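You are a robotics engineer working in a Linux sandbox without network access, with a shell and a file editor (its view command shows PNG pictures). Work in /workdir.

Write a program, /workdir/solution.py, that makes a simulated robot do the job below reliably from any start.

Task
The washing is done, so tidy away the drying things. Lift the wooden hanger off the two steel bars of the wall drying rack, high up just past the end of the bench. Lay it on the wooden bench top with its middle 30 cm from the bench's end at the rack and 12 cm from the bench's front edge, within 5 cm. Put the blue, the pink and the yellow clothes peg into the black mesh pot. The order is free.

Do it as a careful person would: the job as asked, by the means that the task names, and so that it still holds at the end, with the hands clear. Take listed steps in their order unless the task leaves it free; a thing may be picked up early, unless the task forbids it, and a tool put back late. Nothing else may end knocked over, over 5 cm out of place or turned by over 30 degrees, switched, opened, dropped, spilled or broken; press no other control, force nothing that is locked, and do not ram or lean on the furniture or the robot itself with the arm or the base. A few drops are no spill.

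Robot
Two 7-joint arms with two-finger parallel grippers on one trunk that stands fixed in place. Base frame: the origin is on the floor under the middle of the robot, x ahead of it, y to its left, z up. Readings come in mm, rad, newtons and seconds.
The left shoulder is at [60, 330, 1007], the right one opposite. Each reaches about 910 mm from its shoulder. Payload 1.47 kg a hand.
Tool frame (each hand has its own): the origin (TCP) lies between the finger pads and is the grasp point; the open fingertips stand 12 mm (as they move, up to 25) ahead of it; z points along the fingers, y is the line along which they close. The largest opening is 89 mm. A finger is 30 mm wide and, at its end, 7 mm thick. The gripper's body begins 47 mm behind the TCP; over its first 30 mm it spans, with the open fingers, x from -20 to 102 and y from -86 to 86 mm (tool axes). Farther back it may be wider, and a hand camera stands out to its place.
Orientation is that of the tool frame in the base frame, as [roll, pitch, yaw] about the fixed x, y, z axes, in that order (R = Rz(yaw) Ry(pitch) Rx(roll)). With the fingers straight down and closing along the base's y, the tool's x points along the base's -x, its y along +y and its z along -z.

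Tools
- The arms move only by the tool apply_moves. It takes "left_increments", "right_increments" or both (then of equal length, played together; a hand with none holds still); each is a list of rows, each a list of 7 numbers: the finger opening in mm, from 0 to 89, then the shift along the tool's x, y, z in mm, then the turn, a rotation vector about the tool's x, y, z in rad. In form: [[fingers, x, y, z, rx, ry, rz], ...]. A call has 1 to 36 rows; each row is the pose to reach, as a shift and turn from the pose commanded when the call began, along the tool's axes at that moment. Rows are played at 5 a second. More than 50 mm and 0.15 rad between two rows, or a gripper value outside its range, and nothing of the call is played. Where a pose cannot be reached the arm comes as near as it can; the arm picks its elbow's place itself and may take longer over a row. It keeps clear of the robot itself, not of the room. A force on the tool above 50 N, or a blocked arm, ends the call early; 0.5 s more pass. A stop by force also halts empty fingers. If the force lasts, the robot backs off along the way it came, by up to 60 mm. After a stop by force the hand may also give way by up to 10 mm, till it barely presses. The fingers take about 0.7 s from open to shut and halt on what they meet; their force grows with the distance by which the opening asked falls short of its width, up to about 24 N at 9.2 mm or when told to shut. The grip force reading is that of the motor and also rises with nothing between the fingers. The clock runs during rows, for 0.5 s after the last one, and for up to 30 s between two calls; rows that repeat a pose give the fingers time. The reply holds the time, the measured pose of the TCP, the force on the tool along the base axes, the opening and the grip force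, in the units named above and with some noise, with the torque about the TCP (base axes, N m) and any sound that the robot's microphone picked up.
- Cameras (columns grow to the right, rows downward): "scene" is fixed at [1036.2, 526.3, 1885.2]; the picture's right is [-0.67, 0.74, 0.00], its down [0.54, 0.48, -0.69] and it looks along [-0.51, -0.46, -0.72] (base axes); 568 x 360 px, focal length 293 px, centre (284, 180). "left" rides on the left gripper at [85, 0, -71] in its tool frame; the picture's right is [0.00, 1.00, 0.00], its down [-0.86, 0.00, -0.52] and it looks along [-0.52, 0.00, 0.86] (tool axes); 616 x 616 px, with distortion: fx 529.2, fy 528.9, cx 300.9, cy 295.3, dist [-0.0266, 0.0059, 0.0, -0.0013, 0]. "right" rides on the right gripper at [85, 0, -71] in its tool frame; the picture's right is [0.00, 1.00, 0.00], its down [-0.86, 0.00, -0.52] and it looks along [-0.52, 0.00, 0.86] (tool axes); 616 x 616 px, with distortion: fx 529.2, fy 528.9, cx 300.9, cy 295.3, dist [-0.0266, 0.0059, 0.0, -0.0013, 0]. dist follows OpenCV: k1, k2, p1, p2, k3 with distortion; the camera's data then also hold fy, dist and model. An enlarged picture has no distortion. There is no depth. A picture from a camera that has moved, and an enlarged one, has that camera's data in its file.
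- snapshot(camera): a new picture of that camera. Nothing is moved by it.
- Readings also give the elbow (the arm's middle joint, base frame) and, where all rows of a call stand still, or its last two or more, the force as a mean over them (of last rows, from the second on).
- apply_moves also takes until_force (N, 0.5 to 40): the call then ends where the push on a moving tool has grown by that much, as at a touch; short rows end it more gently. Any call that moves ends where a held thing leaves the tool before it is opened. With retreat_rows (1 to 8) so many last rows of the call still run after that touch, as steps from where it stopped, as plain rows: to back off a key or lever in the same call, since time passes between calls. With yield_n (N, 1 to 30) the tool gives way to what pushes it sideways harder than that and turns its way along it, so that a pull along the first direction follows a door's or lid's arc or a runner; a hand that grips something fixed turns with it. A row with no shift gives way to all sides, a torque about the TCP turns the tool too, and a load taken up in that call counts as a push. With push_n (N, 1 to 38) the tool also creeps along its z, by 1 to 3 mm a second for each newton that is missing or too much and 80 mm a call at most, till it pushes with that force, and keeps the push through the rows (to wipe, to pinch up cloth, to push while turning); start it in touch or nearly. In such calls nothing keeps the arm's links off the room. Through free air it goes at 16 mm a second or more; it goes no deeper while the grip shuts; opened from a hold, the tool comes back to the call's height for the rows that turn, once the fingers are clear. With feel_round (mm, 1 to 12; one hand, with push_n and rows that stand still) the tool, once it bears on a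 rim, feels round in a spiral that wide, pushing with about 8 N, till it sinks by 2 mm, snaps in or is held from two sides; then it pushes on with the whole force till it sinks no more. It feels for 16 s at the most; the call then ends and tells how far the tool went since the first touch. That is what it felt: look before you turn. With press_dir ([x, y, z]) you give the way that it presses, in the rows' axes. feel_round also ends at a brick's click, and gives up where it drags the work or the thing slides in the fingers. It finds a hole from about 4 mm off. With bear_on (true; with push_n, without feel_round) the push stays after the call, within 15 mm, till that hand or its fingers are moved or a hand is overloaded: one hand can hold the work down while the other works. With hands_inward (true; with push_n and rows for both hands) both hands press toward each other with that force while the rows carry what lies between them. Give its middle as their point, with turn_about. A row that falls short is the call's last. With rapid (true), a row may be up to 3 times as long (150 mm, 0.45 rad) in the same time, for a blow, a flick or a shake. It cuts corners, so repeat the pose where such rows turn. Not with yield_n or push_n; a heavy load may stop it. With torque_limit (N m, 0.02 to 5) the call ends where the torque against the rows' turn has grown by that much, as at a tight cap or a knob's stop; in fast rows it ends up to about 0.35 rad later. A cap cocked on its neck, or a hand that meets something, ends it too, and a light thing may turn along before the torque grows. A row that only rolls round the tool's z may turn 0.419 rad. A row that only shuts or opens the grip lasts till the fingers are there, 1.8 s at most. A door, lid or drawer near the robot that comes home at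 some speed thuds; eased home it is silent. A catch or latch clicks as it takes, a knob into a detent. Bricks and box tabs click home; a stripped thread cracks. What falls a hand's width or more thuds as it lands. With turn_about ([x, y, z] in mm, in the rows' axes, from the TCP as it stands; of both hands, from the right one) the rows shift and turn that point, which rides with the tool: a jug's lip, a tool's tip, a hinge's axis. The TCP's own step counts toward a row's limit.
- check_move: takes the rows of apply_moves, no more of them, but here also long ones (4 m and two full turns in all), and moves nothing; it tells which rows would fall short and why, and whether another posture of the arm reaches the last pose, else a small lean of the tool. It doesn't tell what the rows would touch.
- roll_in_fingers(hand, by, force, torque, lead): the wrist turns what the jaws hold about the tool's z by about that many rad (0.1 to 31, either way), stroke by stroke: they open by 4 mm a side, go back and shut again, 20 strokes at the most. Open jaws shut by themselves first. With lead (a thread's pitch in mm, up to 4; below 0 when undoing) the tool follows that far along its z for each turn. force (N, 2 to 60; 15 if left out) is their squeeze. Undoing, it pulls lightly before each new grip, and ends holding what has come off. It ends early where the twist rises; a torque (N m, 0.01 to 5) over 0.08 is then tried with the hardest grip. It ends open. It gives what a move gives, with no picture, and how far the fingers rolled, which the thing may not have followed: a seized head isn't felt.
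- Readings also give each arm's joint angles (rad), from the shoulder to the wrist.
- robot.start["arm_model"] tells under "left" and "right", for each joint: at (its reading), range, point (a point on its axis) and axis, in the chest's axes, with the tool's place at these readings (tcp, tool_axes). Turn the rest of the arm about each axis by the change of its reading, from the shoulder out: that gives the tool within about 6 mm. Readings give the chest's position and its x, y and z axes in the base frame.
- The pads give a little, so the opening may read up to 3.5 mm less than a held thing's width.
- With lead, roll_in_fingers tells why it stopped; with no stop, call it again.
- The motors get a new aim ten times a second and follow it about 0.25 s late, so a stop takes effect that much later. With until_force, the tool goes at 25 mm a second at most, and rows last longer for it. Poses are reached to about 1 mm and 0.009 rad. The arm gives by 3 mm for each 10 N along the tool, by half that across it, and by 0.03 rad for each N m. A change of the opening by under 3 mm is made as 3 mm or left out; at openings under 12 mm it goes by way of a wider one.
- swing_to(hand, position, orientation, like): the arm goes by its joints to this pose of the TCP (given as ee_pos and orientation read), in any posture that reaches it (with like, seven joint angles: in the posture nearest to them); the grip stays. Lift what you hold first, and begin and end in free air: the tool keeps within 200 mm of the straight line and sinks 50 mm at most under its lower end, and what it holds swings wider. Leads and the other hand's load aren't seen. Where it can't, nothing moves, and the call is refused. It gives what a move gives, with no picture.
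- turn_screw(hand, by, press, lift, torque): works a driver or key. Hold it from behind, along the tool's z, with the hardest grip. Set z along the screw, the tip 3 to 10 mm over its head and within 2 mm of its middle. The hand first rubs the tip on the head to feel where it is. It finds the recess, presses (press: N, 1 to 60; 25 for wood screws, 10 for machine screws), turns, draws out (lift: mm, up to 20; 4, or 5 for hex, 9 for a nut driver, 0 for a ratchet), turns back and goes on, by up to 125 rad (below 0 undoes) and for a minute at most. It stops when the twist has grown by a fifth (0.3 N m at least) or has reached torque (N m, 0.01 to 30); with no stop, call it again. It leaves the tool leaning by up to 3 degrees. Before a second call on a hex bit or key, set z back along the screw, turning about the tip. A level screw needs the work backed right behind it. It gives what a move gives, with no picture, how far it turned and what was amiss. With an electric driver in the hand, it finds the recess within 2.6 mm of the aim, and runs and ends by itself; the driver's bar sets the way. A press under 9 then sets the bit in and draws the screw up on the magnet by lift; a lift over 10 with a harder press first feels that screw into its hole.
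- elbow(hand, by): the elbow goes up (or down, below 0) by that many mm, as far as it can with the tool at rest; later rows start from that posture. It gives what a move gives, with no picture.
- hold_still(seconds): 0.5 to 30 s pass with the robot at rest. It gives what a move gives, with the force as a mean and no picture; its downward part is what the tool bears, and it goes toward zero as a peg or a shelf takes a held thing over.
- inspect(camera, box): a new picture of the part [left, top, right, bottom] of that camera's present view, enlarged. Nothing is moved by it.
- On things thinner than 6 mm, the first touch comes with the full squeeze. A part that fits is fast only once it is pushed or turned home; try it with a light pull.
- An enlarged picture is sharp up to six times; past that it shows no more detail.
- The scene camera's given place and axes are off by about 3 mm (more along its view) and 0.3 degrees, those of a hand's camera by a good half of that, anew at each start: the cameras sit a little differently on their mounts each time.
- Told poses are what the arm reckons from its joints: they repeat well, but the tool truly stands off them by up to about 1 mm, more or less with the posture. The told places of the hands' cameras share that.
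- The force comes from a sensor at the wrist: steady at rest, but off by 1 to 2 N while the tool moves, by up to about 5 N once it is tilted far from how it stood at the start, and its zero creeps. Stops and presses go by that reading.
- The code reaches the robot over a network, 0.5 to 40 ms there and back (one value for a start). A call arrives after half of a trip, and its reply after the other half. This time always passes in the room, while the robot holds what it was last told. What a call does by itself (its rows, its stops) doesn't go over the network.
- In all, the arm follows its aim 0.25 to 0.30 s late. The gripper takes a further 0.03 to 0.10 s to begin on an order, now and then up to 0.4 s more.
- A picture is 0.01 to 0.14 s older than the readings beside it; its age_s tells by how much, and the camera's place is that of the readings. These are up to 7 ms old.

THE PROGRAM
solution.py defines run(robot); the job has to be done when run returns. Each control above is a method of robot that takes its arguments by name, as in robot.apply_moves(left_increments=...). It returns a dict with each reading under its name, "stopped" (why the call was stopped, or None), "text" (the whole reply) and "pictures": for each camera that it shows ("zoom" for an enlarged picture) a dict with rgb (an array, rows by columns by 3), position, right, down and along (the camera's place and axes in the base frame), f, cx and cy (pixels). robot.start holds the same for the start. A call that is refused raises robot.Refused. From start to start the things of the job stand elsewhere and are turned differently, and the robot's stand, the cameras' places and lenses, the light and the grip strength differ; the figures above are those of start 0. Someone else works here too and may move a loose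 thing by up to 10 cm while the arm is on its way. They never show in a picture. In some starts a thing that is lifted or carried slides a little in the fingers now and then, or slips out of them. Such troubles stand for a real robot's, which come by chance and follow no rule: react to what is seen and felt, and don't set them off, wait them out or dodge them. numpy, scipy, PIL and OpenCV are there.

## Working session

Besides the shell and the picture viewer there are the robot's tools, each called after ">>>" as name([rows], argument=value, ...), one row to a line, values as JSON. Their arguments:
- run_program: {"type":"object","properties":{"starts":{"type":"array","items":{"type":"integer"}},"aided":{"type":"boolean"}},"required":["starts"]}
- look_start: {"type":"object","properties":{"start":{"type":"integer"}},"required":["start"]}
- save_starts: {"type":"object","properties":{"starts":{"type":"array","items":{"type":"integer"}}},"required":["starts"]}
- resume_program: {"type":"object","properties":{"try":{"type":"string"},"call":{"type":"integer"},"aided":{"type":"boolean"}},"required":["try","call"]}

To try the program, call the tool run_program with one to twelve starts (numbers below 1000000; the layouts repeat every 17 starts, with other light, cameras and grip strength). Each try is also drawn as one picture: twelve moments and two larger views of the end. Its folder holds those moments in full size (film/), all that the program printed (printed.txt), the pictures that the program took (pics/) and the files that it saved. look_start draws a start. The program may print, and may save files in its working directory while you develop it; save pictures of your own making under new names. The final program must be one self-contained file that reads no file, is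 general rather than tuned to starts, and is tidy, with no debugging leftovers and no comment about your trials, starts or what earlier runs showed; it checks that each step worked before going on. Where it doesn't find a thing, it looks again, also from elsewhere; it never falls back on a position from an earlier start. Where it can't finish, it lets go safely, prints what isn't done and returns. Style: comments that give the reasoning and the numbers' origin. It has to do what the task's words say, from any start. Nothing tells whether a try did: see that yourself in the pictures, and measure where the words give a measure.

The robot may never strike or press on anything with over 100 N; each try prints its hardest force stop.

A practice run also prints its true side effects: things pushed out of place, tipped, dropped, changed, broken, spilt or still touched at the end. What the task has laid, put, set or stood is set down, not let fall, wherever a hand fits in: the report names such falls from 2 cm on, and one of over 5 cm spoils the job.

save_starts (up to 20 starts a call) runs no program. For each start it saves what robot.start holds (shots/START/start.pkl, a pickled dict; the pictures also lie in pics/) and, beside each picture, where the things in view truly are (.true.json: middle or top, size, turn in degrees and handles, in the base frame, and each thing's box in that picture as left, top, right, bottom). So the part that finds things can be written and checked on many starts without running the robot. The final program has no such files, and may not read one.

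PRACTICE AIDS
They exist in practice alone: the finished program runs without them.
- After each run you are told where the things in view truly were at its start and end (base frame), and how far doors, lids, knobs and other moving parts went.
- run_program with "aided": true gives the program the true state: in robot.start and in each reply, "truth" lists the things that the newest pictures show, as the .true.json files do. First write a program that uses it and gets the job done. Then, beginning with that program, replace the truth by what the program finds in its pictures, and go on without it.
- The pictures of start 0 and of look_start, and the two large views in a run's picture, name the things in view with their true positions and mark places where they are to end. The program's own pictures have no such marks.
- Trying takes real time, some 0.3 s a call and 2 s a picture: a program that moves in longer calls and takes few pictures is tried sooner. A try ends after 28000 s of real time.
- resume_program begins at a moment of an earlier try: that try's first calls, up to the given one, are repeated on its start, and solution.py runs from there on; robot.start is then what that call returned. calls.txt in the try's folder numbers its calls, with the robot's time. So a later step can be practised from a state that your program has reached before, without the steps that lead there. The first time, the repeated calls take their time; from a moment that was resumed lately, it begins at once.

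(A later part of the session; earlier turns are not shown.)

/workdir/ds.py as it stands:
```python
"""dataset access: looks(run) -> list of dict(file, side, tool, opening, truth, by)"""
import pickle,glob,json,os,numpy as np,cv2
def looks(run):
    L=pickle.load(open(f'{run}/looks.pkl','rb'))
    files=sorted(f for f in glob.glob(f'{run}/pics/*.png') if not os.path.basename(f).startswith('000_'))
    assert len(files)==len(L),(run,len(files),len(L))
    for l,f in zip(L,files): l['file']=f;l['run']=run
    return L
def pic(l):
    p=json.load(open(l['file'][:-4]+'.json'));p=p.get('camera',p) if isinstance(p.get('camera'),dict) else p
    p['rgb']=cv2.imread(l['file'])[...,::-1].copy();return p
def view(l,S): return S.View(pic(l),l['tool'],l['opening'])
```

```bash
cd /workdir && cat src/4_job.py; cat dev.py; cat tp.py
```

```text
# ---------------------------------------------------------------- the job

TRIES = 6                   # for each thing
TOUCH = 4.0                 # N: twice what the force reading wanders by while the tool moves
HOVER = 135.0               # over a grip on the bench: fingers and load clear the 98 mm pot
# From 530 mm up the camera covers 600 mm, so each spot along the bench is in two pictures or more.
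SURVEY = ((70, 60), (70, 210), (70, 360), (70, 510))
WIDER_SURVEY = ((70, 660), (190, 500), (210, 350), (220, 200), (-30, 130))
# How firmly a fit holds the hanger to its guess: along x, y, z and about them.
FREE = np.array([0.02, 0.02, 0.05, 0.1, 0.1, 0.02])
LYING = np.array([0.02, 0.02, 3.0, 3.0, 3.0, 0.02])

# Joint angles that raise the right hand with the elbow drawn back. Left to itself, the elbow may
# come round on the rack's side.
ELBOW_BACK = (0.3, -0.5, 0.4, 1.0, -0.4, 1.8, 0.4)
ELBOW_UP = (-0.7, -0.2, 0.0, 1.55, 0.0, 1.75, 0.0)      # the left arm where it waits, all in one plane

Grip = namedtuple("Grip", "pose opening")       # the tool's pose in the thing's axes


class Job:
    """What is known of the room, and the steps that change it."""

    def __init__(self, robot):
        self.left, self.right = Arm(robot, "left"), Arm(robot, "right")
        self.failures = (Trouble, robot.Refused)
        self.bench = pose((270, 0, BENCH_HEIGHT), (0, 0, -np.pi / 4))       # only where the search begins
        self.pot = None
        self.hanger = None
        self.pegs = {}          # those on the bench, by colour
        self.potted = set()
        self.begun, self.in_vain = [], []       # tool poses: the grip under way, and those that came to nothing

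    # ------------------------------------------------------------ getting about

    def clearance(self, points, ignore=()):
        """Least distance from the points to the furniture and to the things that are known."""
        local = place(inverse(self.bench), points)
        gaps = [("furniture", box_gap(local, *box)) for box in FURNITURE] + [("bench", box_gap(local, *BENCH))]
        gaps += [(colour, box_gap(place(inverse(peg.pose), points), *PEG_BOX)) for colour, peg in self.pegs.items()]
        if self.pot is not None:
            offsets = points - self.pot[:3, 3]
            section = np.column_stack([np.linalg.norm(offsets[:, :2], axis=1), offsets[:, 2]])
            gaps.append(("pot", box_gap(section, (-POT_RADIUS, 0), (POT_RADIUS, POT_HEIGHT))))
        if self.hanger is not None and "hanger" not in ignore:
            gaps.append(("hanger", cdist(points, place(self.hanger, HANGER_POINTS)) - HANGER_THICKNESS / 2))
        return min(distances.min() for name, distances in gaps if name not in ignore)

    def link_room(self, arm, joints):
        return self.clearance(arm.links(joints)) - LINK_RADIUS

    def room(self, arm, tool, joints, load):
        """The clearance of a whole arm, with the points of what it holds (in tool axes)."""
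        return min(self.clearance(place(tool, np.vstack([hand_points(arm.opening), *load]))), self.link_room(arm, joints))

    def in_lane(self, tool):
        """A pose of the right hand, swung round the shoulder to 35 degrees off the rack. There it can
        change height with 100 mm to spare."""
        lane = self.right.azimuth(place(self.bench, RACK_CORNER)) + 35
        return self.right.from_polar(np.radians(lane), *self.right.polar(tool)[1:])

    def route(self, arm, target, load=(), step=FAST):
        """(path, last joint angles) of a clear way to the target, round the rack if need be; else None."""
        ways = [[target]]
        if arm is self.right:
            leave, enter = self.in_lane(arm.tool), self.in_lane(target)
            ways += [[leave, target], [leave, enter, target]]
        needed = min(12, self.room(arm, arm.tool, arm.joints, load) - 3)        # it may begin in a tight spot
        for stops in ways:
            path, postures = [arm.tool], [arm.joints]
            for stop in stops:
                leg = arm.arc(path[-1], postures[-1], stop, step)
                if leg is None:
                    break
                path, postures = path + leg[0], postures + leg[1]
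            else:
                if all(self.room(arm, *state, load) > needed for state in zip(path, postures)):
                    return path[1:], postures[-1]
        return None

    def reaches(self, arm, first, *further, load=()):
        """Whether the arm gets to the first pose, and from there straight on through the others."""
        way = self.route(arm, first, load)
        if way is None:
            return False
        postures = arm.follow([step for a, b in zip((first, *further), further) for step in straight(a, b, FAST)], way[1])
        return postures is not None and all(self.link_room(arm, joints) > 12 for joints in postures)

    def go(self, arm, target, load=()):
        way = self.route(arm, target, load, CARRYING if load else FAST)
        if way is None:
            raise Trouble(f"the {arm.side} arm has no clear way")
        arm.play(way[0])

    def park(self, arm):
        """The left hand waits beside the robot; the right one beneath the rack, its wrist 60 mm clear."""
        place_to_wait = arm.from_polar(0.9, 400, 1200) if arm is self.left else arm.from_polar(0, 370, 1045)
        if gap(arm.tool, place_to_wait)[0] > 10:
            self.go(arm, place_to_wait)

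    def unwind(self):
        """Over many moves the left upper arm creeps round its own axis, toward the joints' limits."""
        if abs(self.left.joints[2]) > 1.1:
            self.park(self.left)
            self.left.swing(self.left.tool, ELBOW_UP)

    def withdraw(self, arm):
        """Lift an empty hand clear of the things on the bench."""
        height = BENCH_HEIGHT + HOVER + 25 - arm.tool[2, 3]
        if height > 5:
            arm.move(raised(arm.tool, height))

    def set_down(self, arm, target):
        """Lower what is held to the target, or until it touches; let go and lift the hand."""
        arm.move(raised(target, -4), touch=TOUCH)
        arm.grip(max(arm.opening + 16, 40))
        arm.move(raised(arm.tool, 35))
        self.withdraw(arm)

    # ------------------------------------------------------------ looking

    def look_down(self, point, height):
        """A picture from straight above a point: square to the bench if the arm can, else from lower
        down. The camera looks 31.2 degrees off the fingers."""
        arm = self.left
        for lower, azimuth in itertools.product((0, 70, 140), (np.degrees(heading(self.bench)), arm.azimuth(point))):
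            attitude = pointing(azimuth, 31.2)
            viewpoint = pose(point + (height - lower) * UP - place(attitude, (85, 0, -71))) @ attitude
            if self.reaches(arm, viewpoint):
                self.go(arm, viewpoint)
                return arm.look()
        raise Trouble("a viewpoint is out of reach")

    def sweep(self, spots):
        """Pictures from over these spots of the bench, as far as the arm gets there."""
        views = []
        for spot in spots:
            try:
                views.append(self.look_down(place(self.bench, (*spot, 0)), 530))
            except self.failures as trouble:
                print(f"One picture fewer: {trouble}.")
        return views

    def measure_bench(self):
        """Find the bench frame; returns the pictures, which also show the things."""
        views = []
        for spots in (SURVEY, ((0, -20), (150, 130), (-60, 280))):
            views += self.sweep(spots)
            found = find_bench(views, self.bench) if views else None
            if found is not None:
                self.bench = found
                return views
        raise Trouble("the bench's corner was not found")

    def on_free_top(self, point):
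        """Whether a point is on the strip in front of the press, and neither in the pot nor on the
        hanger, whose gloss can look pink."""
        x, y, _ = place(inverse(self.bench), point)
        in_pot = self.pot is not None and np.linalg.norm((point - self.pot[:3, 3])[:2]) < POT_RADIUS
        on_hanger = self.hanger is not None and cdist([point], place(self.hanger, HANGER_POINTS)).min() < 22
        return -25 < x < 325 and -25 < y < 900 and not in_pot and not on_hanger

    def notice_pot(self, view):
        """Take in the pot if it is in view. A stray match scores about 0.3, the pot about 0.7, and 0.5
        half hidden; that will do where it is known to stand."""
        score, found = find_pot(view, self.bench, np.arange(16, 310, 4), np.arange(16, 860, 4))
        known = self.pot is not None and gap(self.pot, found)[0] < 8
        if score < (0.38 if known else 0.52):
            return False
        self.pot = found
        return True

    def notice(self, view):
        """Take in the pot and the pegs that a picture shows; returns the colours of those pegs."""
        self.notice_pot(view)
        seen = {colour: find_peg(view, colour, BENCH_HEIGHT, self.on_free_top)
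                for colour in COLOURS if colour not in self.potted}
        seen = {colour: peg for colour, peg in seen.items() if peg is not None}
        self.pegs.update(seen)
        return set(seen)

    def notice_hanger(self, views):
        """Take in the hanger if it lies on the bench."""
        level = raised(self.bench, HANGER_THICKNESS / 2)
        share, found = max((find_hanger(view, level, np.arange(0, 330, 12), np.arange(0, 750, 12), LYING)
                            for view in views), key=lambda fit: fit[0], default=(0, None))
        if share > 0.5:
            self.hanger = fit_hanger(views, found, LYING, (6, 4, 3))[1]

    def look_into_pot(self):
        view = self.look_down(self.pot[:3, 3], 300)
        return colours_in_pot(view, self.pot) if self.notice_pot(view) else set()

    def survey(self, views=None):
        """Find everything on the bench afresh, from further viewpoints while something is missing."""
        self.park(self.right)
        self.withdraw(self.left)
        self.unwind()
        views = views or self.sweep(SURVEY)
        hanger_was_moved = self.hanger is not None
        potted, self.potted, self.pegs, self.pot, self.hanger = self.potted, set(), {}, None, None
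        for further in (WIDER_SURVEY, ()):
            for view in views:
                self.notice_pot(view)
            if hanger_was_moved and self.hanger is None:
                self.notice_hanger(views)
            for view in views:
                self.notice(view)
            self.potted = potted - set(self.pegs)
            if self.pot is not None and self.missing_pegs():
                self.potted |= self.look_into_pot() & self.missing_pegs()
            if self.pot is not None and not self.missing_pegs():
                break
            views = self.sweep(further)

    def missing_pegs(self):
        return set(COLOURS) - set(self.pegs) - self.potted

    # ------------------------------------------------------------ gripping

    def choose_grip(self, arm, name, thing, options, lift):
        """The cheapest of the (cost, Grip) options that the arm reaches with room for the hand.
        Little room and much wrist roll add to the cost, and so does having been tried in vain."""
        ranked = []
        for cost, grip in options:
            tool = thing @ grip.pose
            room = min(self.clearance(place(raised(tool, height), hand_points(grip.opening)), (name, "bench"))
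                       for height in (0, 15))
            if room > 3:
                in_vain = sum(np.less(gap(tool, earlier), (20, 0.45)).all() for earlier in self.in_vain)
                ranked.append((cost + max(0, 15 - room) / 2 + abs(arm.polar(tool)[5]) + 2 * in_vain, grip))
        for _, grip in sorted(ranked, key=lambda option: option[0]):
            if self.reaches(arm, raised(thing @ grip.pose, lift), thing @ grip.pose):
                self.begun = [thing @ grip.pose]
                return grip
        raise Trouble("no grip on it is within reach and clear of the other things")

    def close_on(self, arm, target, widths):
        """Go down to the grip and shut the fingers; let go again unless they measure one of the widths."""
        opening = arm.asked
        if arm.move(target, touch=TOUCH) and gap(arm.tool, target)[0] > 3:
            arm.move(raised(arm.tool, 35))
            raise Trouble("the hand touched something on its way down")
        arm.grip(0)
        width = arm.opening
        if not widths[0] < width < widths[1]:
            arm.grip(opening)
            arm.move(raised(arm.tool, 35))
            raise Trouble(f"the fingers shut to {width:.0f} mm")
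        self.begun = []

    # ------------------------------------------------------------ pegs

    @staticmethod
    def peg_grips():
        """Across the V at its middle, the tips 2 mm over the bench. Upright is best. Leaning along
        the peg adds reach; a grip askew turns the peg as it shuts; a sideways lean lifts one pad.
        A slight lean toward the handles is left out: the pads' lower edges would ride up on the V."""
        ends_and_leans = ((0, 0), (0, 42), (0, 56), (180, 0), (180, 14), (180, 28), (180, 42), (180, 56))
        return [(lean / 15 + abs(askew) / 6 + abs(sideways) / 1.5,
                 Grip(raised(pinch(end + askew, lean, sideways, 3), 5), 44 + 0.7 * abs(askew)))
                for end, lean in ends_and_leans for askew, sideways in grid(span(48, 12), span(6, 6))]

    def pick_peg(self, colour):
        """Look from high and from close by, beginning anew if the peg has moved; grip and lift it.
        Returns the peg in the tool's axes."""
        arm = self.left
        for _ in range(4):
            grip = self.choose_grip(arm, colour, self.pegs[colour].pose, self.peg_grips(), HOVER)
            arm.asked = grip.opening
            target = self.pegs[colour].pose @ grip.pose
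            self.go(arm, raised(target, HOVER))
            for height in (HOVER, 40):
                if height < HOVER and arm.move(raised(target, height), touch=TOUCH):
                    raise Trouble("the hand touched something on its way down")
                if colour not in self.notice(arm.look()):
                    raise Trouble("it is no longer where it was seen")
                planned, target = target, self.pegs[colour].pose @ grip.pose
                distance, angle = gap(planned, target)
                room = self.clearance(place(target, hand_points(grip.opening)), (colour, "bench"))
                if distance > 8 or angle > 0.15 or room < 1:
                    self.withdraw(arm)
                    break
            else:
                arm.move(raised(target, 15), touch=TOUCH)
                self.close_on(arm, target, (5, 32))
                return self.as_held(self.pegs[colour])
        raise Trouble("it keeps changing its place")

    def as_held(self, peg):
        """A peg just gripped, in the tool's axes: the pads have centred it and turned it their way."""
< truncated lines 292-351 >
....move(raised(arm.tool, 3))
                arm.grip(self.release_opening())
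                arm.move(raised(arm.tool, depth + 40), CARRYING)
                return
        raise Trouble("the pot keeps changing its place")

    def search_pot(self):
        """Look for the pot from higher up, the peg still in hand."""
        last = self.pot[:3, 3]
        for point in (last, *place(self.bench, [(120, y, 0) for y in (550, 350, 150)])):
            if self.notice_pot(self.look_down(point, 450)):
                return
        raise Trouble("the pot was not found")

    def put_away(self, colour):
        arm = self.left
        peg, taken_at = self.pick_peg(colour), arm.tool
        del self.pegs[colour]
        try:
            arm.move(raised(arm.tool, HOVER), CARRYING)
            self.drop_in_pot(colour, peg)
        except self.failures:
            if arm.holding():
                self.go(arm, raised(taken_at, HOVER))
                self.set_down(arm, taken_at)
            raise
        if colour not in self.look_into_pot():
            raise Trouble("it does not show in the pot")
        self.potted.add(colour)

    # ------------------------------------------------------------ hanger

    @staticmethod
    def hanger_grips(best_lean, depth):
        """Across one arm of the bow, 62 mm from the middle, where it runs at 27 degrees. From there
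        outward its flanks are parallel, so the pads bear along a line and it cannot swivel."""
        return [(abs(lean - best_lean) / 8,
                 Grip(pose((62 * side, -13.5, 0)) @ pinch(90 + 63 * side, lean, 0, depth), 54))
                for side, lean in grid((-1, 1), (0, 15, 30, 40, 47, 54, 61))]

    def look_on_rack(self):
        """Find the hanger from in front of the near bar, and from further along it if need be."""
        arm = self.right
        viewpoints = {along: self.bench @ pose(RACK_MIDDLE + (-150, along - 15, 95)) @ pointing(13, 60)
                      for along in (0, -90, 50, -180)}
        self.go(arm, self.in_lane(arm.tool))
        arm.swing(self.in_lane(viewpoints[0]), ELBOW_BACK)
        for along, viewpoint in viewpoints.items():
            if not self.reaches(arm, viewpoint):
                continue
            self.go(arm, viewpoint)
            view = arm.look()
            share, found = find_hanger(view, self.bench @ pose(RACK_MIDDLE + (0, along, 0)),
                                       span(104, 8), span(136, 8), FREE)
            if share > 0.6:
                self.hanger = found
                return [view]
        raise Trouble("it is neither on the rack nor on the bench")

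    def pick_hanger(self, arm, views, options, lift, stiffness):
        """Look again from over the grip, beginning anew if the hanger has moved, and grip it.
        Returns the hanger's pose in the tool's axes."""
        for _ in range(4):
            grip = self.choose_grip(arm, "hanger", self.hanger, options, lift)
            arm.asked = grip.opening
            planned = self.hanger @ grip.pose
            self.go(arm, raised(planned, lift))
            view = arm.look()
            share, found = find_hanger(view, self.hanger, span(112, 8), span(112, 8), stiffness, span(40, 8))
            if share < 0.6:
                raise Trouble("it is no longer where it was seen")
            if gap(planned, found @ grip.pose)[0] > 8:
                self.hanger, views = found, []
                continue
            self.hanger = fit_hanger(views + [view], found, stiffness, (6, 4, 3))[1]
            target = self.hanger @ grip.pose
            arm.move(raised(target, 25), touch=TOUCH)
            self.close_on(arm, target, (20, 38))
            return inverse(arm.tool) @ self.hanger
        raise Trouble("it keeps changing its place")

    def hanger_in_hand(self, arm, held):
        """The hanger's pose in the tool's axes, as a picture shows it; it may have sagged in the fingers."""
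        view = arm.look()
        if not arm.holding():
            raise Slipped("it slipped out of the fingers")
        for sag in (0, 0.15, 0.3, 0.5, 0.75):
            share, found = fit_hanger([view], arm.tool @ pose(turn=(0, -sag, 0)) @ held, 3 * FREE, (14, 8, 4, 3))
            if share > 0.7:
                return inverse(arm.tool) @ found
        return held

    def laying_pose(self, arm, held):
        """The tool's pose that lays the hanger level and near its goal, clear of the pot, the press and
        the bench's edges. It stays within 25 of the 50 mm allowed, and along the edge if it can."""
        load, hand = place(held, HANGER_POINTS), hand_points(54)
        ranked = []
        for x, y, yaw in grid(span(24, 8), span(24, 8), np.arange(0, 360, 6)):
            askew, shift = abs(yaw % 180 - 90), np.hypot(x, y)
            if shift < 26 and askew < 50:
                lying = pose((*(HANGER_GOAL + (x, y)), HANGER_THICKNESS / 2), (0, 0, np.radians(yaw)))
                tool = self.bench @ lying @ inverse(held)
                tool = raised(tool, max(0, BENCH_HEIGHT - place(tool, hand)[:, 2].min()))
                room = self.clearance(place(tool, np.vstack([load, hand[::3]])), ("bench",))
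                overhang = max(0, 10 - place(lying, HANGER_POINTS)[:, :2].min())
                if room > 5:
                    cost = shift / 8 + askew / 10 + overhang / 8 + max(0, 25 - room) / 3 + abs(arm.polar(tool)[5])
                    ranked.append((cost, tool))
        for _, tool in sorted(ranked, key=lambda option: option[0])[:200:4]:
            if self.reaches(arm, raised(tool, HOVER), tool, load=[load]):
                return tool
        raise Trouble("there is no clear way to lay it at its place")

    def move_hanger(self):
        """Fetch the hanger from the rack with the right hand, or shift it on the bench with the left."""
        if self.hanger is None:
            # The rack is high: only a leaning hand reaches it, and lifts by no more than 40 mm. The
            # pads can pass under the bow there, which makes the grip safer.
            arm, lift = self.right, 40
            self.park(self.left)
            held = self.pick_hanger(arm, self.look_on_rack(), self.hanger_grips(47, 12), lift, FREE)
        else:
            arm, lift = self.left, HOVER
            held = self.pick_hanger(arm, [], self.hanger_grips(0, 3.5), lift, LYING)
        taken_at, taken_from, self.hanger = arm.tool, self.hanger, None
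        try:
            arm.move(raised(arm.tool, lift), 8)
            held = self.hanger_in_hand(arm, held)
            self.go(arm, raised(self.laying_pose(arm, held), HOVER), [place(held, HANGER_POINTS)])
            self.notice_pot(arm.look())
            held = self.hanger_in_hand(arm, held)
            target = self.laying_pose(arm, held)
            self.go(arm, raised(target, HOVER), [place(held, HANGER_POINTS)])
            self.set_down(arm, target)
            self.hanger = target @ held
        except self.failures:
            if arm.holding():
                self.go(arm, raised(taken_at, lift), [place(held, HANGER_POINTS)])
                self.set_down(arm, taken_at)
            self.hanger = taken_from
            raise

    def hanger_miss(self):
        """How far the hanger's middle is from its goal."""
        if self.hanger is None:
            return np.inf
        return np.linalg.norm(place(inverse(self.bench), self.hanger[:3, 3]) - (*HANGER_GOAL, 0))

    # ------------------------------------------------------------ the whole

    def work(self):
        self.survey(self.measure_bench())
        tries = Counter()
        while True:
            due = [colour for colour in self.pegs if self.pot is not None and tries[colour] < TRIES]
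            # 15 of the 50 mm are kept back for the errors in measuring the bench and the hanger.
            if not due and self.hanger_miss() > HANGER_TOLERANCE - 15 and tries["hanger"] < TRIES:
                due = ["hanger"]
            if not due:
                return
            thing = min(due, key=tries.__getitem__)
            tries[thing] += 1
            try:
                if thing != "hanger":
                    self.put_away(thing)
                    continue
                self.move_hanger()
            except self.failures as trouble:
                print(f"The {thing}{'' if thing == 'hanger' else ' peg'}: {trouble}.")
                self.begun, self.in_vain = [], self.in_vain + self.begun
            self.survey()

    def report(self):
        undone = [f"the {colour} peg is not in the pot" for colour in COLOURS if colour not in self.potted]
        if self.hanger_miss() > HANGER_TOLERANCE:
            undone.append("the hanger does not lie at its place")
        print("Not done: " + "; ".join(undone) + "." if undone else
              f"Done: the pegs are in the pot, and the hanger lies {self.hanger_miss():.0f} mm from its goal.")


def run(robot):
    job = Job(robot)
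    try:
        job.work()
    except job.failures as trouble:
        print(f"Stopped: {trouble}.")
    job.report()


# ======== DEV ONLY
import time as _time, functools as _ft
np.set_printoptions(precision=1,suppress=True,linewidth=200)
_run=run
class _Spy:
    def __init__(s,r): s._r=r;s.start=r.start;s.Refused=r.Refused;s.n=0;s.truth=None;s.t=0
    def __getattr__(s,k):
        f=getattr(s._r,k)
        def g(**kw):
            r=f(**kw);s.n+=1;s.t=r.get('time_s')
            if k=='snapshot': s.truth=r.get('truth');print(f'      [{s.n}] snap {kw["camera"]}')
            elif k=='swing_to': print(f'      [{s.n}] t{s.t} SWING r n1 {r["right_ee_pos"]} q{r["right_joint angles"]} {r["stopped"]}')
            else:
                h='left' if 'left_increments' in kw else 'right'
                print(f'      [{s.n}] t{s.t} {h[0]} n{len(kw[h+"_increments"])} {np.array(r[h+"_ee_pos"])} op{r[h+"_opening"]} F{r[h+"_force"]} q{r[h+"_joint angles"]} {(r["stopped"] or "")[:90]}')
            return r
        return g
def _pose(m): return f'{m[:3,3]} rot{np.degrees(Rotation.from_matrix(m[:3,:3]).as_euler("xyz"))}'
def _fmt(v):
    if isinstance(v,np.ndarray) and v.shape==(4,4): return _pose(v)
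    if isinstance(v,Peg): return 'Peg '+_pose(v.pose)+(' flat' if v.pattern is PEG_FLAT else ' ON-ARM')
    if isinstance(v,tuple): return '('+', '.join(_fmt(x) for x in v)+')'
    if isinstance(v,(float,np.floating)): return f'{v:.2f}'
    if isinstance(v,(str,set,bool,int,np.bool_)) or v is None: return str(v)
    return type(v).__name__
def _near(m):
    T=_SPY.truth
    if not T or m is None: return ''
    T=[t for t in T if 'centre' in t]
    if not T: return ''
    t=min(T,key=lambda t:np.linalg.norm(np.array(t['centre'])[:2]-m[:2,3])+.1*abs(t['centre'][2]-m[2,3]))
    return f"  TRUE {t['name']} {t['centre']} yaw{t.get('yaw')} tilt{t.get('tilt')} err{m[:3,3]-t['centre']}"
def _trace(owner,name,show=None,args=False):
    f=getattr(owner,name) if owner is not None else globals()[name]
    @_ft.wraps(f)
    def g(*a,**k):
        t=_time.process_time()
        if args: print('>>',name,*[x for x in a if isinstance(x,str)])
        v=f(*a,**k)
        if not args and (show is None or show(v,a) is not None):
            print('  ',name,*[x for x in a if isinstance(x,str)],_fmt(v),'' if show is None else show(v,a),f'({_time.process_time()-t:.1f}s)')
        return v
    setattr(owner,name,g) if owner is not None else globals().__setitem__(name,g)
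_trace(None,'bench_corner');_trace(None,'find_pot',lambda v,a:_near(v[1]) if v[0]>.25 else None)
_trace(None,'find_peg',lambda v,a:_near(v.pose) if v else None);_trace(None,'colours_in_pot')
_trace(None,'find_hanger',lambda v,a:_near(v[1]) if v[0]>0 else '');_trace(None,'fit_hanger',lambda v,a:_near(v[1]))
_trace(Job,'choose_grip');_trace(Job,'laying_pose');_trace(Job,'peg_in_hand',lambda v,a:_near(a[0].left.tool@v.pose));_trace(Job,'hanger_in_hand',lambda v,a:_near(a[1].tool@v))
for _n in ('survey','put_away','drop_in_pot','move_hanger','set_down','search_pot'): _trace(Job,_n,args=True)
_LOOKS=[];_look=Arm.look
def _look2(self):
    import pickle,inspect
    v=_look(self);_LOOKS.append(dict(side=self.side,tool=self.tool,opening=self.opening,truth=_SPY.truth,n=_SPY.n,by=[f.function for f in inspect.stack()[1:7] if f.function!='g']))
    pickle.dump(_LOOKS,open('looks.pkl','wb'));return v
Arm.look=_look2
def run(robot):
    global _SPY
    import builtins
    log=open('log.txt','w');old=builtins.print
    def pr(*a,**k):
        old(*a,file=log,flush=True)
        if a and isinstance(a[0],str) and a[0][:1].isupper(): old(*a)
    globals()['print']=pr
    _SPY=_Spy(robot);_run(_SPY)
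"""peg finder recall / false alarms over recorded looks"""
import ds,solution as S,cv2,numpy as np,glob,pickle,sys,time
from cstat import corner
from multiprocessing import Pool
cv2.setNumThreads(1)
def one(run):
    s=int(run.split('start')[1])%17;B=S.pose(corner(s)+850*S.UP,(0,0,-np.pi/4))@S.pose((5,0,0));out=[];n=0;errs=[]
    for l in ds.looks(run):
        if l['side']!='left' or not l['truth'] or l['by'][0] not in('look_down','pick_peg'): continue
        v=ds.view(l,S);pot=[t['centre'] for t in l['truth'] if t['name']=='pen pot']
        def poss(p):
            x,y,_=S.place(S.inverse(B),p)
            return -25<x<325 and -25<y<900 and not(pot and np.linalg.norm(p[:2]-pot[0][:2])<40)
        T=[t for t in l['truth'] if t['name']=='clothes peg' and t['centre'][2]<868 and poss(np.array(t['centre']))]
        found={c:S.find_peg(v,c,850,poss) for c in S.COLOURS};found={c:p for c,p in found.items() if p}
        for t in T:
            P=S.pose((*t['centre'][:2],850),(0,0,np.radians(t['yaw'])))
            vis=not np.isnan(v.sample(v.light,S.place(P,S.PEG_FLAT.points)[None])).any()
            m=[c for c,p in found.items() if np.linalg.norm(p.pose[:2,3]-P[:2,3])<14]
            if not m:
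                if vis: out.append(f"MISS {l['file']} {l['by'][0]} {t['centre']} px{v.project(P[:3,3]).round()}")
                continue
            n+=1
            if len(m)>1: out.append(f"TWICE {l['file']} {m}")
            p=found.pop(m[0]);e=S.inverse(P)@p.pose
            if (p.pattern is not S.PEG_FLAT)!=(t['centre'][2]>856.5): out.append(f"PATTERN {l['file']} {m} {t['centre']} vis{vis}")
            elif l['by'][0]=='pick_peg': errs.append((*e[:2,3],np.degrees(S.heading(e))))
            elif np.linalg.norm(e[:2,3])>8 or abs(S.heading(e))>.15: out.append(f"OFF {l['file']} {m} {e[:2,3].round(1)} {np.degrees(S.heading(e)):.0f}")
        for c,p in found.items(): out.append(f"FALSE {l['file']} {c} {p.pose[:2,3].round()} {'flat' if p.pattern is S.PEG_FLAT else 'arm'}")
    return out,n,errs
if __name__=='__main__':
    runs=sorted(sum([glob.glob(f'runs/{a}_*') for a in sys.argv[1:]],[]));t=time.time()
    R=Pool(2).map(one,runs,1)
    for o,n,e in R:
        for x in o: print(x.replace('runs/','').replace('/pics',''))
    E=np.array(sum([r[2] for r in R],[]));print('hits',sum(r[1] for r in R),'err mean',E.mean(0).round(1),'max',np.abs(E).max(0).round(1),f't{time.time()-t:.0f}')
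```

```bash
cd /workdir && sed -n 288,356p src/4_job.py; cat ds.py; cat build.sh; cat ed.py
```

```text
        raise Trouble("it keeps changing its place")

    def as_held(self, peg):
        """A peg just gripped, in the tool's axes: the pads have centred it and turned it their way."""
        across = (inverse(peg.pose) @ self.left.tool)[:2, 1]
        held = inverse(self.left.tool) @ peg.pose @ pose(turn=(0, 0, -np.arctan(across[0] / across[1])))
        return peg._replace(pose=pose((0, -held[1, 3], 0)) @ held)

    def peg_in_hand(self, view, colour, peg):
        """The held peg, in the tool's axes, as the picture shows it; it may have slid."""
        arm = self.left
        if not arm.holding():
            raise Slipped("it slipped out of the fingers")
        found = find_held_peg(view, colour, peg._replace(pose=arm.tool @ peg.pose))
        return found._replace(pose=inverse(arm.tool) @ found.pose)

    def in_pot(self, load, lean):
        """(tool pose, depth) with the load and the fingers as deep in the pot as they fit, opened too.
        The pot is 37 mm in radius inside; 2 mm are kept free."""
        attitude = pointing(self.left.azimuth(self.pot[:3, 3]), lean)
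        load, hand = place(attitude, load), place(attitude, hand_points(self.release_opening()))
        lowest = min(load[:, 2].min(), hand[:, 2].min())
        for depth in range(44, 0, -2):
            inside = np.vstack([load, hand[hand[:, 2] < lowest + depth + 3]])
            centre, radius = cv2.minEnclosingCircle(inside[:, :2].astype(np.float32))
            if radius < 35:
                break
        return pose(self.pot[:3, 3] + (-centre[0], -centre[1], POT_HEIGHT - depth - lowest)) @ attitude, depth

    def release_opening(self):
        """Wide enough for a peg's handles, 28 mm, to pass."""
        return max(self.left.opening + 8, 32)

    def drop_in_pot(self, colour, peg):
        """Centre the peg over the pot by pictures that show both, lower it in and let go."""
        arm = self.left

        def over(target, height):
            """Higher up and, if the hand leans, also farther back, so that the peg does not hide the pot."""
            return pose(-(height + 20) * target[:3, 2] * (1.2, 1.2, 0)) @ raised(target, height)

        for _ in range(4):
            for lean in range(0, 61, 10):               # a lean only where an upright hand does not reach
                target, depth = self.in_pot(peg.skin(), lean)
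                if self.reaches(arm, over(target, depth + 70), raised(target, depth + 8), target, load=[peg.skin()]):
                    break
            else:
                raise Trouble("the pot is out of reach")
            self.go(arm, over(target, depth + 70), [peg.skin()])
            for height in (70, 25):
                if height < 70:
                    arm.move(over(target, depth + height), CARRYING)
                view = arm.look()
                peg = self.peg_in_hand(view, colour, peg)
                if not self.notice_pot(view):
                    self.search_pot()
                    break
                planned, (target, depth) = target, self.in_pot(peg.skin(), lean)
                if np.linalg.norm((target - planned)[:2, 3]) > 12:
                    break
            else:
                arm.move(raised(target, depth + 8), CARRYING)
                if arm.move(target, touch=TOUCH - 1):
                    arm.move(raised(arm.tool, 3))
                arm.grip(self.release_opening())
                arm.move(raised(arm.tool, depth + 40), CARRYING)
                return
        raise Trouble("the pot keeps changing its place")

"""dataset access: looks(run) -> list of dict(file, side, tool, opening, truth, by)"""
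import pickle,glob,json,os,numpy as np,cv2
def looks(run):
    L=pickle.load(open(f'{run}/looks.pkl','rb'))
    files=sorted(f for f in glob.glob(f'{run}/pics/*.png') if not os.path.basename(f).startswith('000_'))
    assert len(files)==len(L),(run,len(files),len(L))
    for l,f in zip(L,files): l['file']=f;l['run']=run
    return L
def pic(l):
    p=json.load(open(l['file'][:-4]+'.json'));p=p.get('camera',p) if isinstance(p.get('camera'),dict) else p
    p['rgb']=cv2.imread(l['file'])[...,::-1].copy();return p
def view(l,S): return S.View(pic(l),l['tool'],l['opening'])
#!/bin/bash
cd /workdir
if [ "$1" = dev ]; then cat src/1_base.py src/2_see.py src/3_arm.py src/4_job.py dev.py > solution.py
else cat src/1_base.py src/2_see.py src/3_arm.py src/4_job.py > solution.py; fi
python3 -c "import solution" && wc -l solution.py
def sub(p,old,new):
    s=open(p).read();assert s.count(old)==1,(p,old,s.count(old));open(p,'w').write(s.replace(old,new))
def between(p,a,b,new):
    s=open(p).read();i=s.index(a);j=s.index(b,i);open(p,'w').write(s[:i]+new+s[j:])
B,E,A,J='src/1_base.py','src/2_see.py','src/3_arm.py','src/4_job.py'
```

```bash
cd /workdir && sed -i "s|            elif l\['by'\]\[0\]=='pick_peg': errs.append((\*e\[:2,3\],np.degrees(S.heading(e))))|            elif l['by'][0]=='pick_peg':\n                errs.append((*e[:2,3],np.degrees(S.heading(e))))\n                if np.linalg.norm(e[:2,3])>3.5: out.append(f\"CLOSE {l['file']} {m} {e[:2,3].round(1)} {np.degrees(S.heading(e)):.0f} px{v.project(P[:3,3]).round()} dist{np.linalg.norm(l['tool'][:2,3]-P[:2,3]):.0f}\")|" tp.py && ./build.sh && python3 tp.py 010 011
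```

```text
1173 solution.py
MISS 010_start3/017_left.png pick_peg [511.0, -56.0, 855.0] px[562. 180.]
OFF 010_start5/039_left.png ['pink'] [-10.5   5.5] -0
FALSE 010_start5/062_left.png blue [801. 268.] arm
FALSE 010_start5/065_left.png blue [629. 157.] arm
FALSE 010_start5/067_left.png blue [489.  13.] arm
MISS 010_start5/078_left.png look_down [791.0, 230.0, 855.0] px[ 32. 208.]
MISS 010_start5/102_left.png look_down [791.0, 230.0, 855.0] px[ 31. 208.]
MISS 010_start5/155_left.png look_down [791.0, 230.0, 855.0] px[ 33. 208.]
CLOSE 010_start5/162_left.png ['yellow'] [-2.6 -2.4] -0 px[299. 201.] dist4
MISS 010_start5/235_left.png look_down [791.0, 230.0, 855.0] px[ 33. 206.]
CLOSE 011_start23/040_left.png ['pink'] [-9.4 -0.2] 2 px[244. 384.] dist118
CLOSE 011_start24/017_left.png ['yellow'] [-8.7 -1. ] 1 px[530. 372.] dist167
OFF 011_start25/038_left.png ['yellow'] [-11.5   1.1] -1
FALSE 011_start25/099_left.png yellow [803. 211.] flat
FALSE 011_start25/103_left.png yellow [804. 209.] flat
FALSE 011_start25/108_left.png yellow [803. 208.] flat
FALSE 011_start25/112_left.png yellow [804. 208.] flat
FALSE 011_start25/142_left.png pink [802. 209.] flat
FALSE 011_start25/146_left.png pink [803. 209.] flat
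FALSE 011_start25/150_left.png pink [805. 208.] flat
FALSE 011_start25/155_left.png pink [805. 209.] flat
FALSE 011_start25/186_left.png yellow [801. 209.] flat
FALSE 011_start25/190_left.png yellow [801. 209.] flat
FALSE 011_start25/194_left.png yellow [803. 208.] flat
FALSE 011_start25/198_left.png yellow [801. 209.] flat
FALSE 011_start25/256_left.png yellow [803. 208.] flat
FALSE 011_start25/260_left.png yellow [804. 209.] flat
FALSE 011_start25/265_left.png yellow [804. 207.] flat
FALSE 011_start25/269_left.png yellow [804. 207.] flat
FALSE 011_start25/296_left.png yellow [801. 209.] flat
FALSE 011_start25/300_left.png yellow [805. 208.] flat
FALSE 011_start25/304_left.png yellow [805. 208.] flat
FALSE 011_start25/309_left.png yellow [804. 208.] flat
FALSE 011_start25/338_left.png yellow [801. 210.] flat
FALSE 011_start25/342_left.png yellow [804. 208.] flat
FALSE 011_start25/346_left.png yellow [805. 207.] flat
FALSE 011_start25/350_left.png yellow [801. 211.] flat
hits 386 err mean [-0.3 -0.  -0. ] max [9.4 2.6 2. ] t48
```

```bash
cd /workdir && ./build.sh dev
```

```text
1238 solution.py
```

>>> run_program(starts=[42,28,29,30,31,32,33], aided=true)

```text
start 42: the program ran to its end; ended at 195 s after 97 calls; force stops 0; side effects: none; picture: runs/012_start42/film.png
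truly, at the start (base frame, mm): clothes peg middle [487.0, 87.0, 855.0], turned 123.0 degrees; pen pot middle [817.0, 253.0, 899.0], turned 122.0 degrees; clothes peg middle [641.0, 313.0, 855.0], turned -67.0 degrees; clothes peg middle [684.0, 206.0, 855.0], turned 74.0 degrees; wooden hanger middle [397.0, -345.0, 1444.0], turned -45.0 degrees; folding bench right end top [576.0, 131.0, 850.0], turned -135.0 degrees; press heat dial middle [638.0, -239.0, 920.0], turned to 0.0 degrees (shut 0.0, open 210.0); press plug middle [822.0, -511.0, 1000.0], turned -135.0 degrees; press cord middle [795.0, -481.0, 883.0]
truly, at the end (base frame, mm): clothes peg middle [820.0, 249.0, 859.0], turned 170.0 degrees; pen pot middle [818.0, 253.0, 899.0], turned 122.0 degrees; clothes peg middle [819.0, 266.0, 873.0], turned -6.0 degrees; clothes peg middle [829.0, 251.0, 895.0], turned -95.0 degrees; wooden hanger middle [571.0, 123.0, 856.0], turned 45.0 degrees; folding bench right end top [576.0, 131.0, 850.0], turned -135.0 degrees; press heat dial middle [638.0, -239.0, 920.0], turned to 0.0 degrees (shut 0.0, open 210.0); press plug middle [822.0, -511.0, 1000.0], turned -135.0 degrees
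truly, parts that move: press heat dial turns from 0 (shut) to 210 (open) degrees: 0 at the start, 0 to 0 on the way, 0 at the end; press head turns from 0 (shut) to 62 (open) degrees: 61.9 at the start, 61.9 to 61.9 on the way, 61.9 at the end; brushes drawer slides from 0 (shut) to 336 (open) mm: 0 at the start, 0 to 0 on the way, 0 at the end
Done: the pegs are in the pot, and the hanger lies 6 mm from its goal.

start 28: the program ran to its end; ended at 199 s after 96 calls; force stops 0; side effects: none; picture: runs/012_start28/film.png
truly, at the start (base frame, mm): clothes peg middle [584.0, 127.0, 855.0], turned -117.0 degrees; pen pot middle [732.0, 245.0, 899.0], turned 121.0 degrees; clothes peg middle [611.0, 264.0, 855.0], turned -97.0 degrees; clothes peg middle [506.0, 0.0, 855.0], turned -125.0 degrees; wooden hanger middle [397.0, -345.0, 1444.0], turned -45.0 degrees; folding bench right end top [576.0, 131.0, 850.0], turned -135.0 degrees; press heat dial middle [638.0, -239.0, 920.0], turned to 0.0 degrees (shut 0.0, open 210.0); press plug middle [822.0, -511.0, 1000.0], turned -135.0 degrees; press cord middle [795.0, -481.0, 883.0]
truly, at the end (base frame, mm): clothes peg middle [735.0, 243.0, 859.0], turned -166.0 degrees; pen pot middle [732.0, 245.0, 899.0], turned 121.0 degrees; clothes peg middle [732.0, 232.0, 875.0], turned 179.0 degrees; clothes peg middle [737.0, 255.0, 870.0], turned 165.0 degrees; wooden hanger middle [574.0, 126.0, 856.0], turned 33.0 degrees; folding bench right end top [576.0, 131.0, 850.0], turned -135.0 degrees; press heat dial middle [638.0, -239.0, 920.0], turned to 0.0 degrees (shut 0.0, open 210.0); press plug middle [822.0, -511.0, 1000.0], turned -135.0 degrees
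truly, parts that move: press heat dial turns from 0 (shut) to 210 (open) degrees: 0 at the start, 0 to 0 on the way, 0 at the end; press head turns from 0 (shut) to 62 (open) degrees: 61.9 at the start, 61.9 to 61.9 on the way, 61.9 at the end; softener drawer slides from 0 (shut) to 336 (open) mm: 0 at the start, 0 to 0 on the way, 0 at the end; brushes drawer slides from 0 (shut) to 336 (open) mm: 0 at the start, 0 to 0 on the way, 0 at the end
Done: the pegs are in the pot, and the hanger lies 9 mm from its goal.

start 29: the program ran to its end; ended at 203 s after 100 calls; force stops 0; side effects: none; picture: runs/012_start29/film.png
truly, at the start (base frame, mm): clothes peg middle [447.0, 154.0, 855.0], turned 43.0 degrees; pen pot middle [694.0, 267.0, 899.0], turned -95.0 degrees; clothes peg middle [499.0, 40.0, 855.0], turned 29.0 degrees; clothes peg middle [605.0, 23.0, 855.0], turned -56.0 degrees; wooden hanger middle [397.0, -345.0, 1444.0], turned -45.0 degrees; folding bench right end top [576.0, 131.0, 850.0], turned -135.0 degrees; press heat dial middle [638.0, -239.0, 920.0], turned to 0.0 degrees (shut 0.0, open 210.0); press plug middle [822.0, -511.0, 1000.0], turned -135.0 degrees; press cord middle [795.0, -481.0, 883.0]
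truly, at the end (base frame, mm): clothes peg middle [695.0, 269.0, 859.0], turned 179.0 degrees; pen pot middle [694.0, 267.0, 899.0], turned -95.0 degrees; clothes peg middle [688.0, 254.0, 874.0], turned -30.0 degrees; clothes peg middle [698.0, 276.0, 875.0], turned 175.0 degrees; wooden hanger middle [567.0, 125.0, 856.0], turned 47.0 degrees; folding bench right end top [576.0, 131.0, 850.0], turned -135.0 degrees; press heat dial middle [638.0, -239.0, 920.0], turned to 0.0 degrees (shut 0.0, open 210.0); press plug middle [822.0, -511.0, 1000.0], turned -135.0 degrees; press cord middle [795.0, -481.0, 883.0]
truly, parts that move: press heat dial turns from 0 (shut) to 210 (open) degrees: 0 at the start, 0 to 0 on the way, 0 at the end; brushes drawer slides from 0 (shut) to 336 (open) mm: 0 at the start, 0 to 0 on the way, 0 at the end; softener drawer slides from 0 (shut) to 336 (open) mm: 0 at the start, 0 to 0 on the way, 0 at the end; press head turns from 0 (shut) to 62 (open) degrees: 61.9 at the start, 61.9 to 61.9 on the way, 61.9 at the end
Done: the pegs are in the pot, and the hanger lies 5 mm from its goal.

start 30: the program ran to its end; ended at 195 s after 96 calls; force stops 0; side effects: none; picture: runs/012_start30/film.png
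truly, at the start (base frame, mm): clothes peg middle [445.0, 49.0, 855.0], turned -87.0 degrees; pen pot middle [684.0, 337.0, 899.0], turned 58.0 degrees; clothes peg middle [542.0, 35.0, 855.0], turned -8.0 degrees; clothes peg middle [657.0, 189.0, 855.0], turned -4.0 degrees; wooden hanger middle [361.0, -381.0, 1444.0], turned -45.0 degrees; folding bench right end top [541.0, 95.0, 850.0], turned -135.0 degrees; press heat dial middle [602.0, -274.0, 920.0], turned to 0.0 degrees (shut 0.0, open 210.0); press cord middle [759.0, -516.0, 883.0]
truly, at the end (base frame, mm): clothes peg middle [676.0, 332.0, 859.0], turned -48.0 degrees; pen pot middle [684.0, 337.0, 899.0], turned 58.0 degrees; clothes peg middle [694.0, 334.0, 870.0], turned 93.0 degrees; clothes peg middle [685.0, 347.0, 880.0], turned -17.0 degrees; wooden hanger middle [536.0, 88.0, 856.0], turned 45.0 degrees; folding bench right end top [541.0, 95.0, 850.0], turned -135.0 degrees; press heat dial middle [602.0, -274.0, 920.0], turned to 0.0 degrees (shut 0.0, open 210.0)
truly, parts that move: press heat dial turns from 0 (shut) to 210 (open) degrees: 0 at the start, 0 to 0 on the way, 0 at the end; brushes drawer slides from 0 (shut) to 336 (open) mm: 0 at the start, 0 to 0 on the way, 0 at the end; softener drawer slides from 0 (shut) to 336 (open) mm: 0 at the start, 0 to 0 on the way, 0 at the end; press head turns from 0 (shut) to 62 (open) degrees: 61.9 at the start, 61.9 to 61.9 on the way, 61.9 at the end
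Done: the pegs are in the pot, and the hanger lies 6 mm from its goal.

start 31: the program ran to its end; ended at 196 s after 95 calls; force stops 0; side effects: none; picture: runs/012_start31/film.png
truly, at the start (base frame, mm): clothes peg middle [459.0, 81.0, 855.0], turned -43.0 degrees; pen pot middle [697.0, 307.0, 899.0], turned -43.0 degrees; clothes peg middle [480.0, 169.0, 855.0], turned 27.0 degrees; clothes peg middle [701.0, 135.0, 855.0], turned 92.0 degrees; wooden hanger middle [361.0, -381.0, 1444.0], turned -45.0 degrees; folding bench right end top [541.0, 95.0, 850.0], turned -135.0 degrees; press heat dial middle [602.0, -274.0, 920.0], turned to 0.0 degrees (shut 0.0, open 210.0); press plug middle [786.0, -546.0, 1000.0], turned -135.0 degrees; press cord middle [759.0, -516.0, 883.0]
truly, at the end (base frame, mm): clothes peg middle [694.0, 304.0, 859.0], turned -4.0 degrees; pen pot middle [697.0, 307.0, 899.0], turned -43.0 degrees; clothes peg middle [694.0, 317.0, 870.0], turned 4.0 degrees; clothes peg middle [700.0, 295.0, 874.0], turned -177.0 degrees; wooden hanger middle [537.0, 89.0, 856.0], turned 45.0 degrees; folding bench right end top [541.0, 95.0, 850.0], turned -135.0 degrees; press heat dial middle [602.0, -274.0, 920.0], turned to 0.0 degrees (shut 0.0, open 210.0); press plug middle [786.0, -546.0, 1000.0], turned -135.0 degrees; press cord middle [759.0, -516.0, 883.0]
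truly, parts that move: press heat dial turns from 0 (shut) to 210 (open) degrees: 0 at the start, 0 to 0 on the way, 0 at the end; press head turns from 0 (shut) to 62 (open) degrees: 61.9 at the start, 61.9 to 61.9 on the way, 61.9 at the end; brushes drawer slides from 0 (shut) to 336 (open) mm: 0 at the start, 0 to 0 on the way, 0 at the end
Done: the pegs are in the pot, and the hanger lies 5 mm from its goal.

start 32: the program ran to its end; ended at 193 s after 96 calls; force stops 0; side effects: none; picture: runs/012_start32/film.png
truly, at the start (base frame, mm): clothes peg middle [500.0, 40.0, 855.0], turned 78.0 degrees; pen pot middle [704.0, 288.0, 899.0], turned -149.0 degrees; clothes peg middle [683.0, 106.0, 855.0], turned 108.0 degrees; clothes peg middle [351.0, 43.0, 855.0], turned -59.0 degrees; wooden hanger middle [397.0, -345.0, 1444.0], turned -45.0 degrees; folding bench right end top [576.0, 131.0, 850.0], turned -135.0 degrees; press heat dial middle [638.0, -239.0, 920.0], turned to 0.0 degrees (shut 0.0, open 210.0); press plug middle [822.0, -511.0, 1000.0], turned -135.0 degrees; press cord middle [795.0, -481.0, 883.0]
truly, at the end (base frame, mm): clothes peg middle [710.0, 297.0, 859.0], turned 166.0 degrees; pen pot middle [705.0, 288.0, 899.0], turned -149.0 degrees; clothes peg middle [708.0, 299.0, 871.0], turned -173.0 degrees; clothes peg middle [702.0, 277.0, 867.0], turned -4.0 degrees; wooden hanger middle [574.0, 124.0, 856.0], turned 45.0 degrees; folding bench right end top [576.0, 131.0, 850.0], turned -135.0 degrees; press heat dial middle [638.0, -239.0, 920.0], turned to 0.0 degrees (shut 0.0, open 210.0); press plug middle [822.0, -511.0, 1000.0], turned -135.0 degrees
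truly, parts that move: press heat dial turns from 0 (shut) to 210 (open) degrees: 0 at the start, 0 to 0 on the way, 0 at the end; press head turns from 0 (shut) to 62 (open) degrees: 61.9 at the start, 61.9 to 61.9 on the way, 61.9 at the end; brushes drawer slides from 0 (shut) to 336 (open) mm: 0 at the start, 0 to 0 on the way, 0 at the end
Done: the pegs are in the pot, and the hanger lies 6 mm from its goal.

start 33: the program ran to its end; ended at 196 s after 98 calls; force stops 0; side effects: none; picture: runs/012_start33/film.png
truly, at the start (base frame, mm): clothes peg middle [553.0, 156.0, 855.0], turned -56.0 degrees; pen pot middle [727.0, 314.0, 899.0], turned -164.0 degrees; clothes peg middle [576.0, -81.0, 855.0], turned 129.0 degrees; clothes peg middle [490.0, -50.0, 855.0], turned 143.0 degrees; wooden hanger middle [397.0, -416.0, 1444.0], turned -45.0 degrees; folding bench right end top [576.0, 60.0, 850.0], turned -135.0 degrees; press heat dial middle [638.0, -310.0, 920.0], turned to 0.0 degrees (shut 0.0, open 210.0); press head middle [902.0, -237.0, 1138.0], turned to 61.9 degrees (shut 0.0, open 62.0); linen press middle [877.0, -212.0, 915.0], turned -135.0 degrees
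truly, at the end (base frame, mm): clothes peg middle [751.0, 317.0, 884.0], turned 10.0 degrees; pen pot middle [728.0, 314.0, 899.0], turned -164.0 degrees; clothes peg middle [713.0, 300.0, 884.0], turned 39.0 degrees; clothes peg middle [709.0, 319.0, 884.0], turned 16.0 degrees; wooden hanger middle [570.0, 53.0, 856.0], turned 46.0 degrees; folding bench right end top [576.0, 60.0, 850.0], turned -135.0 degrees; press heat dial middle [638.0, -310.0, 920.0], turned to 0.0 degrees (shut 0.0, open 210.0)
truly, parts that move: press heat dial turns from 0 (shut) to 210 (open) degrees: 0 at the start, 0 to 0 on the way, 0 at the end; press head turns from 0 (shut) to 62 (open) degrees: 61.9 at the start, 61.9 to 61.9 on the way, 61.9 at the end; brushes drawer slides from 0 (shut) to 336 (open) mm: 0 at the start, 0 to 0 on the way, 0 at the end
Done: the pegs are in the pot, and the hanger lies 11 mm from its goal.
```

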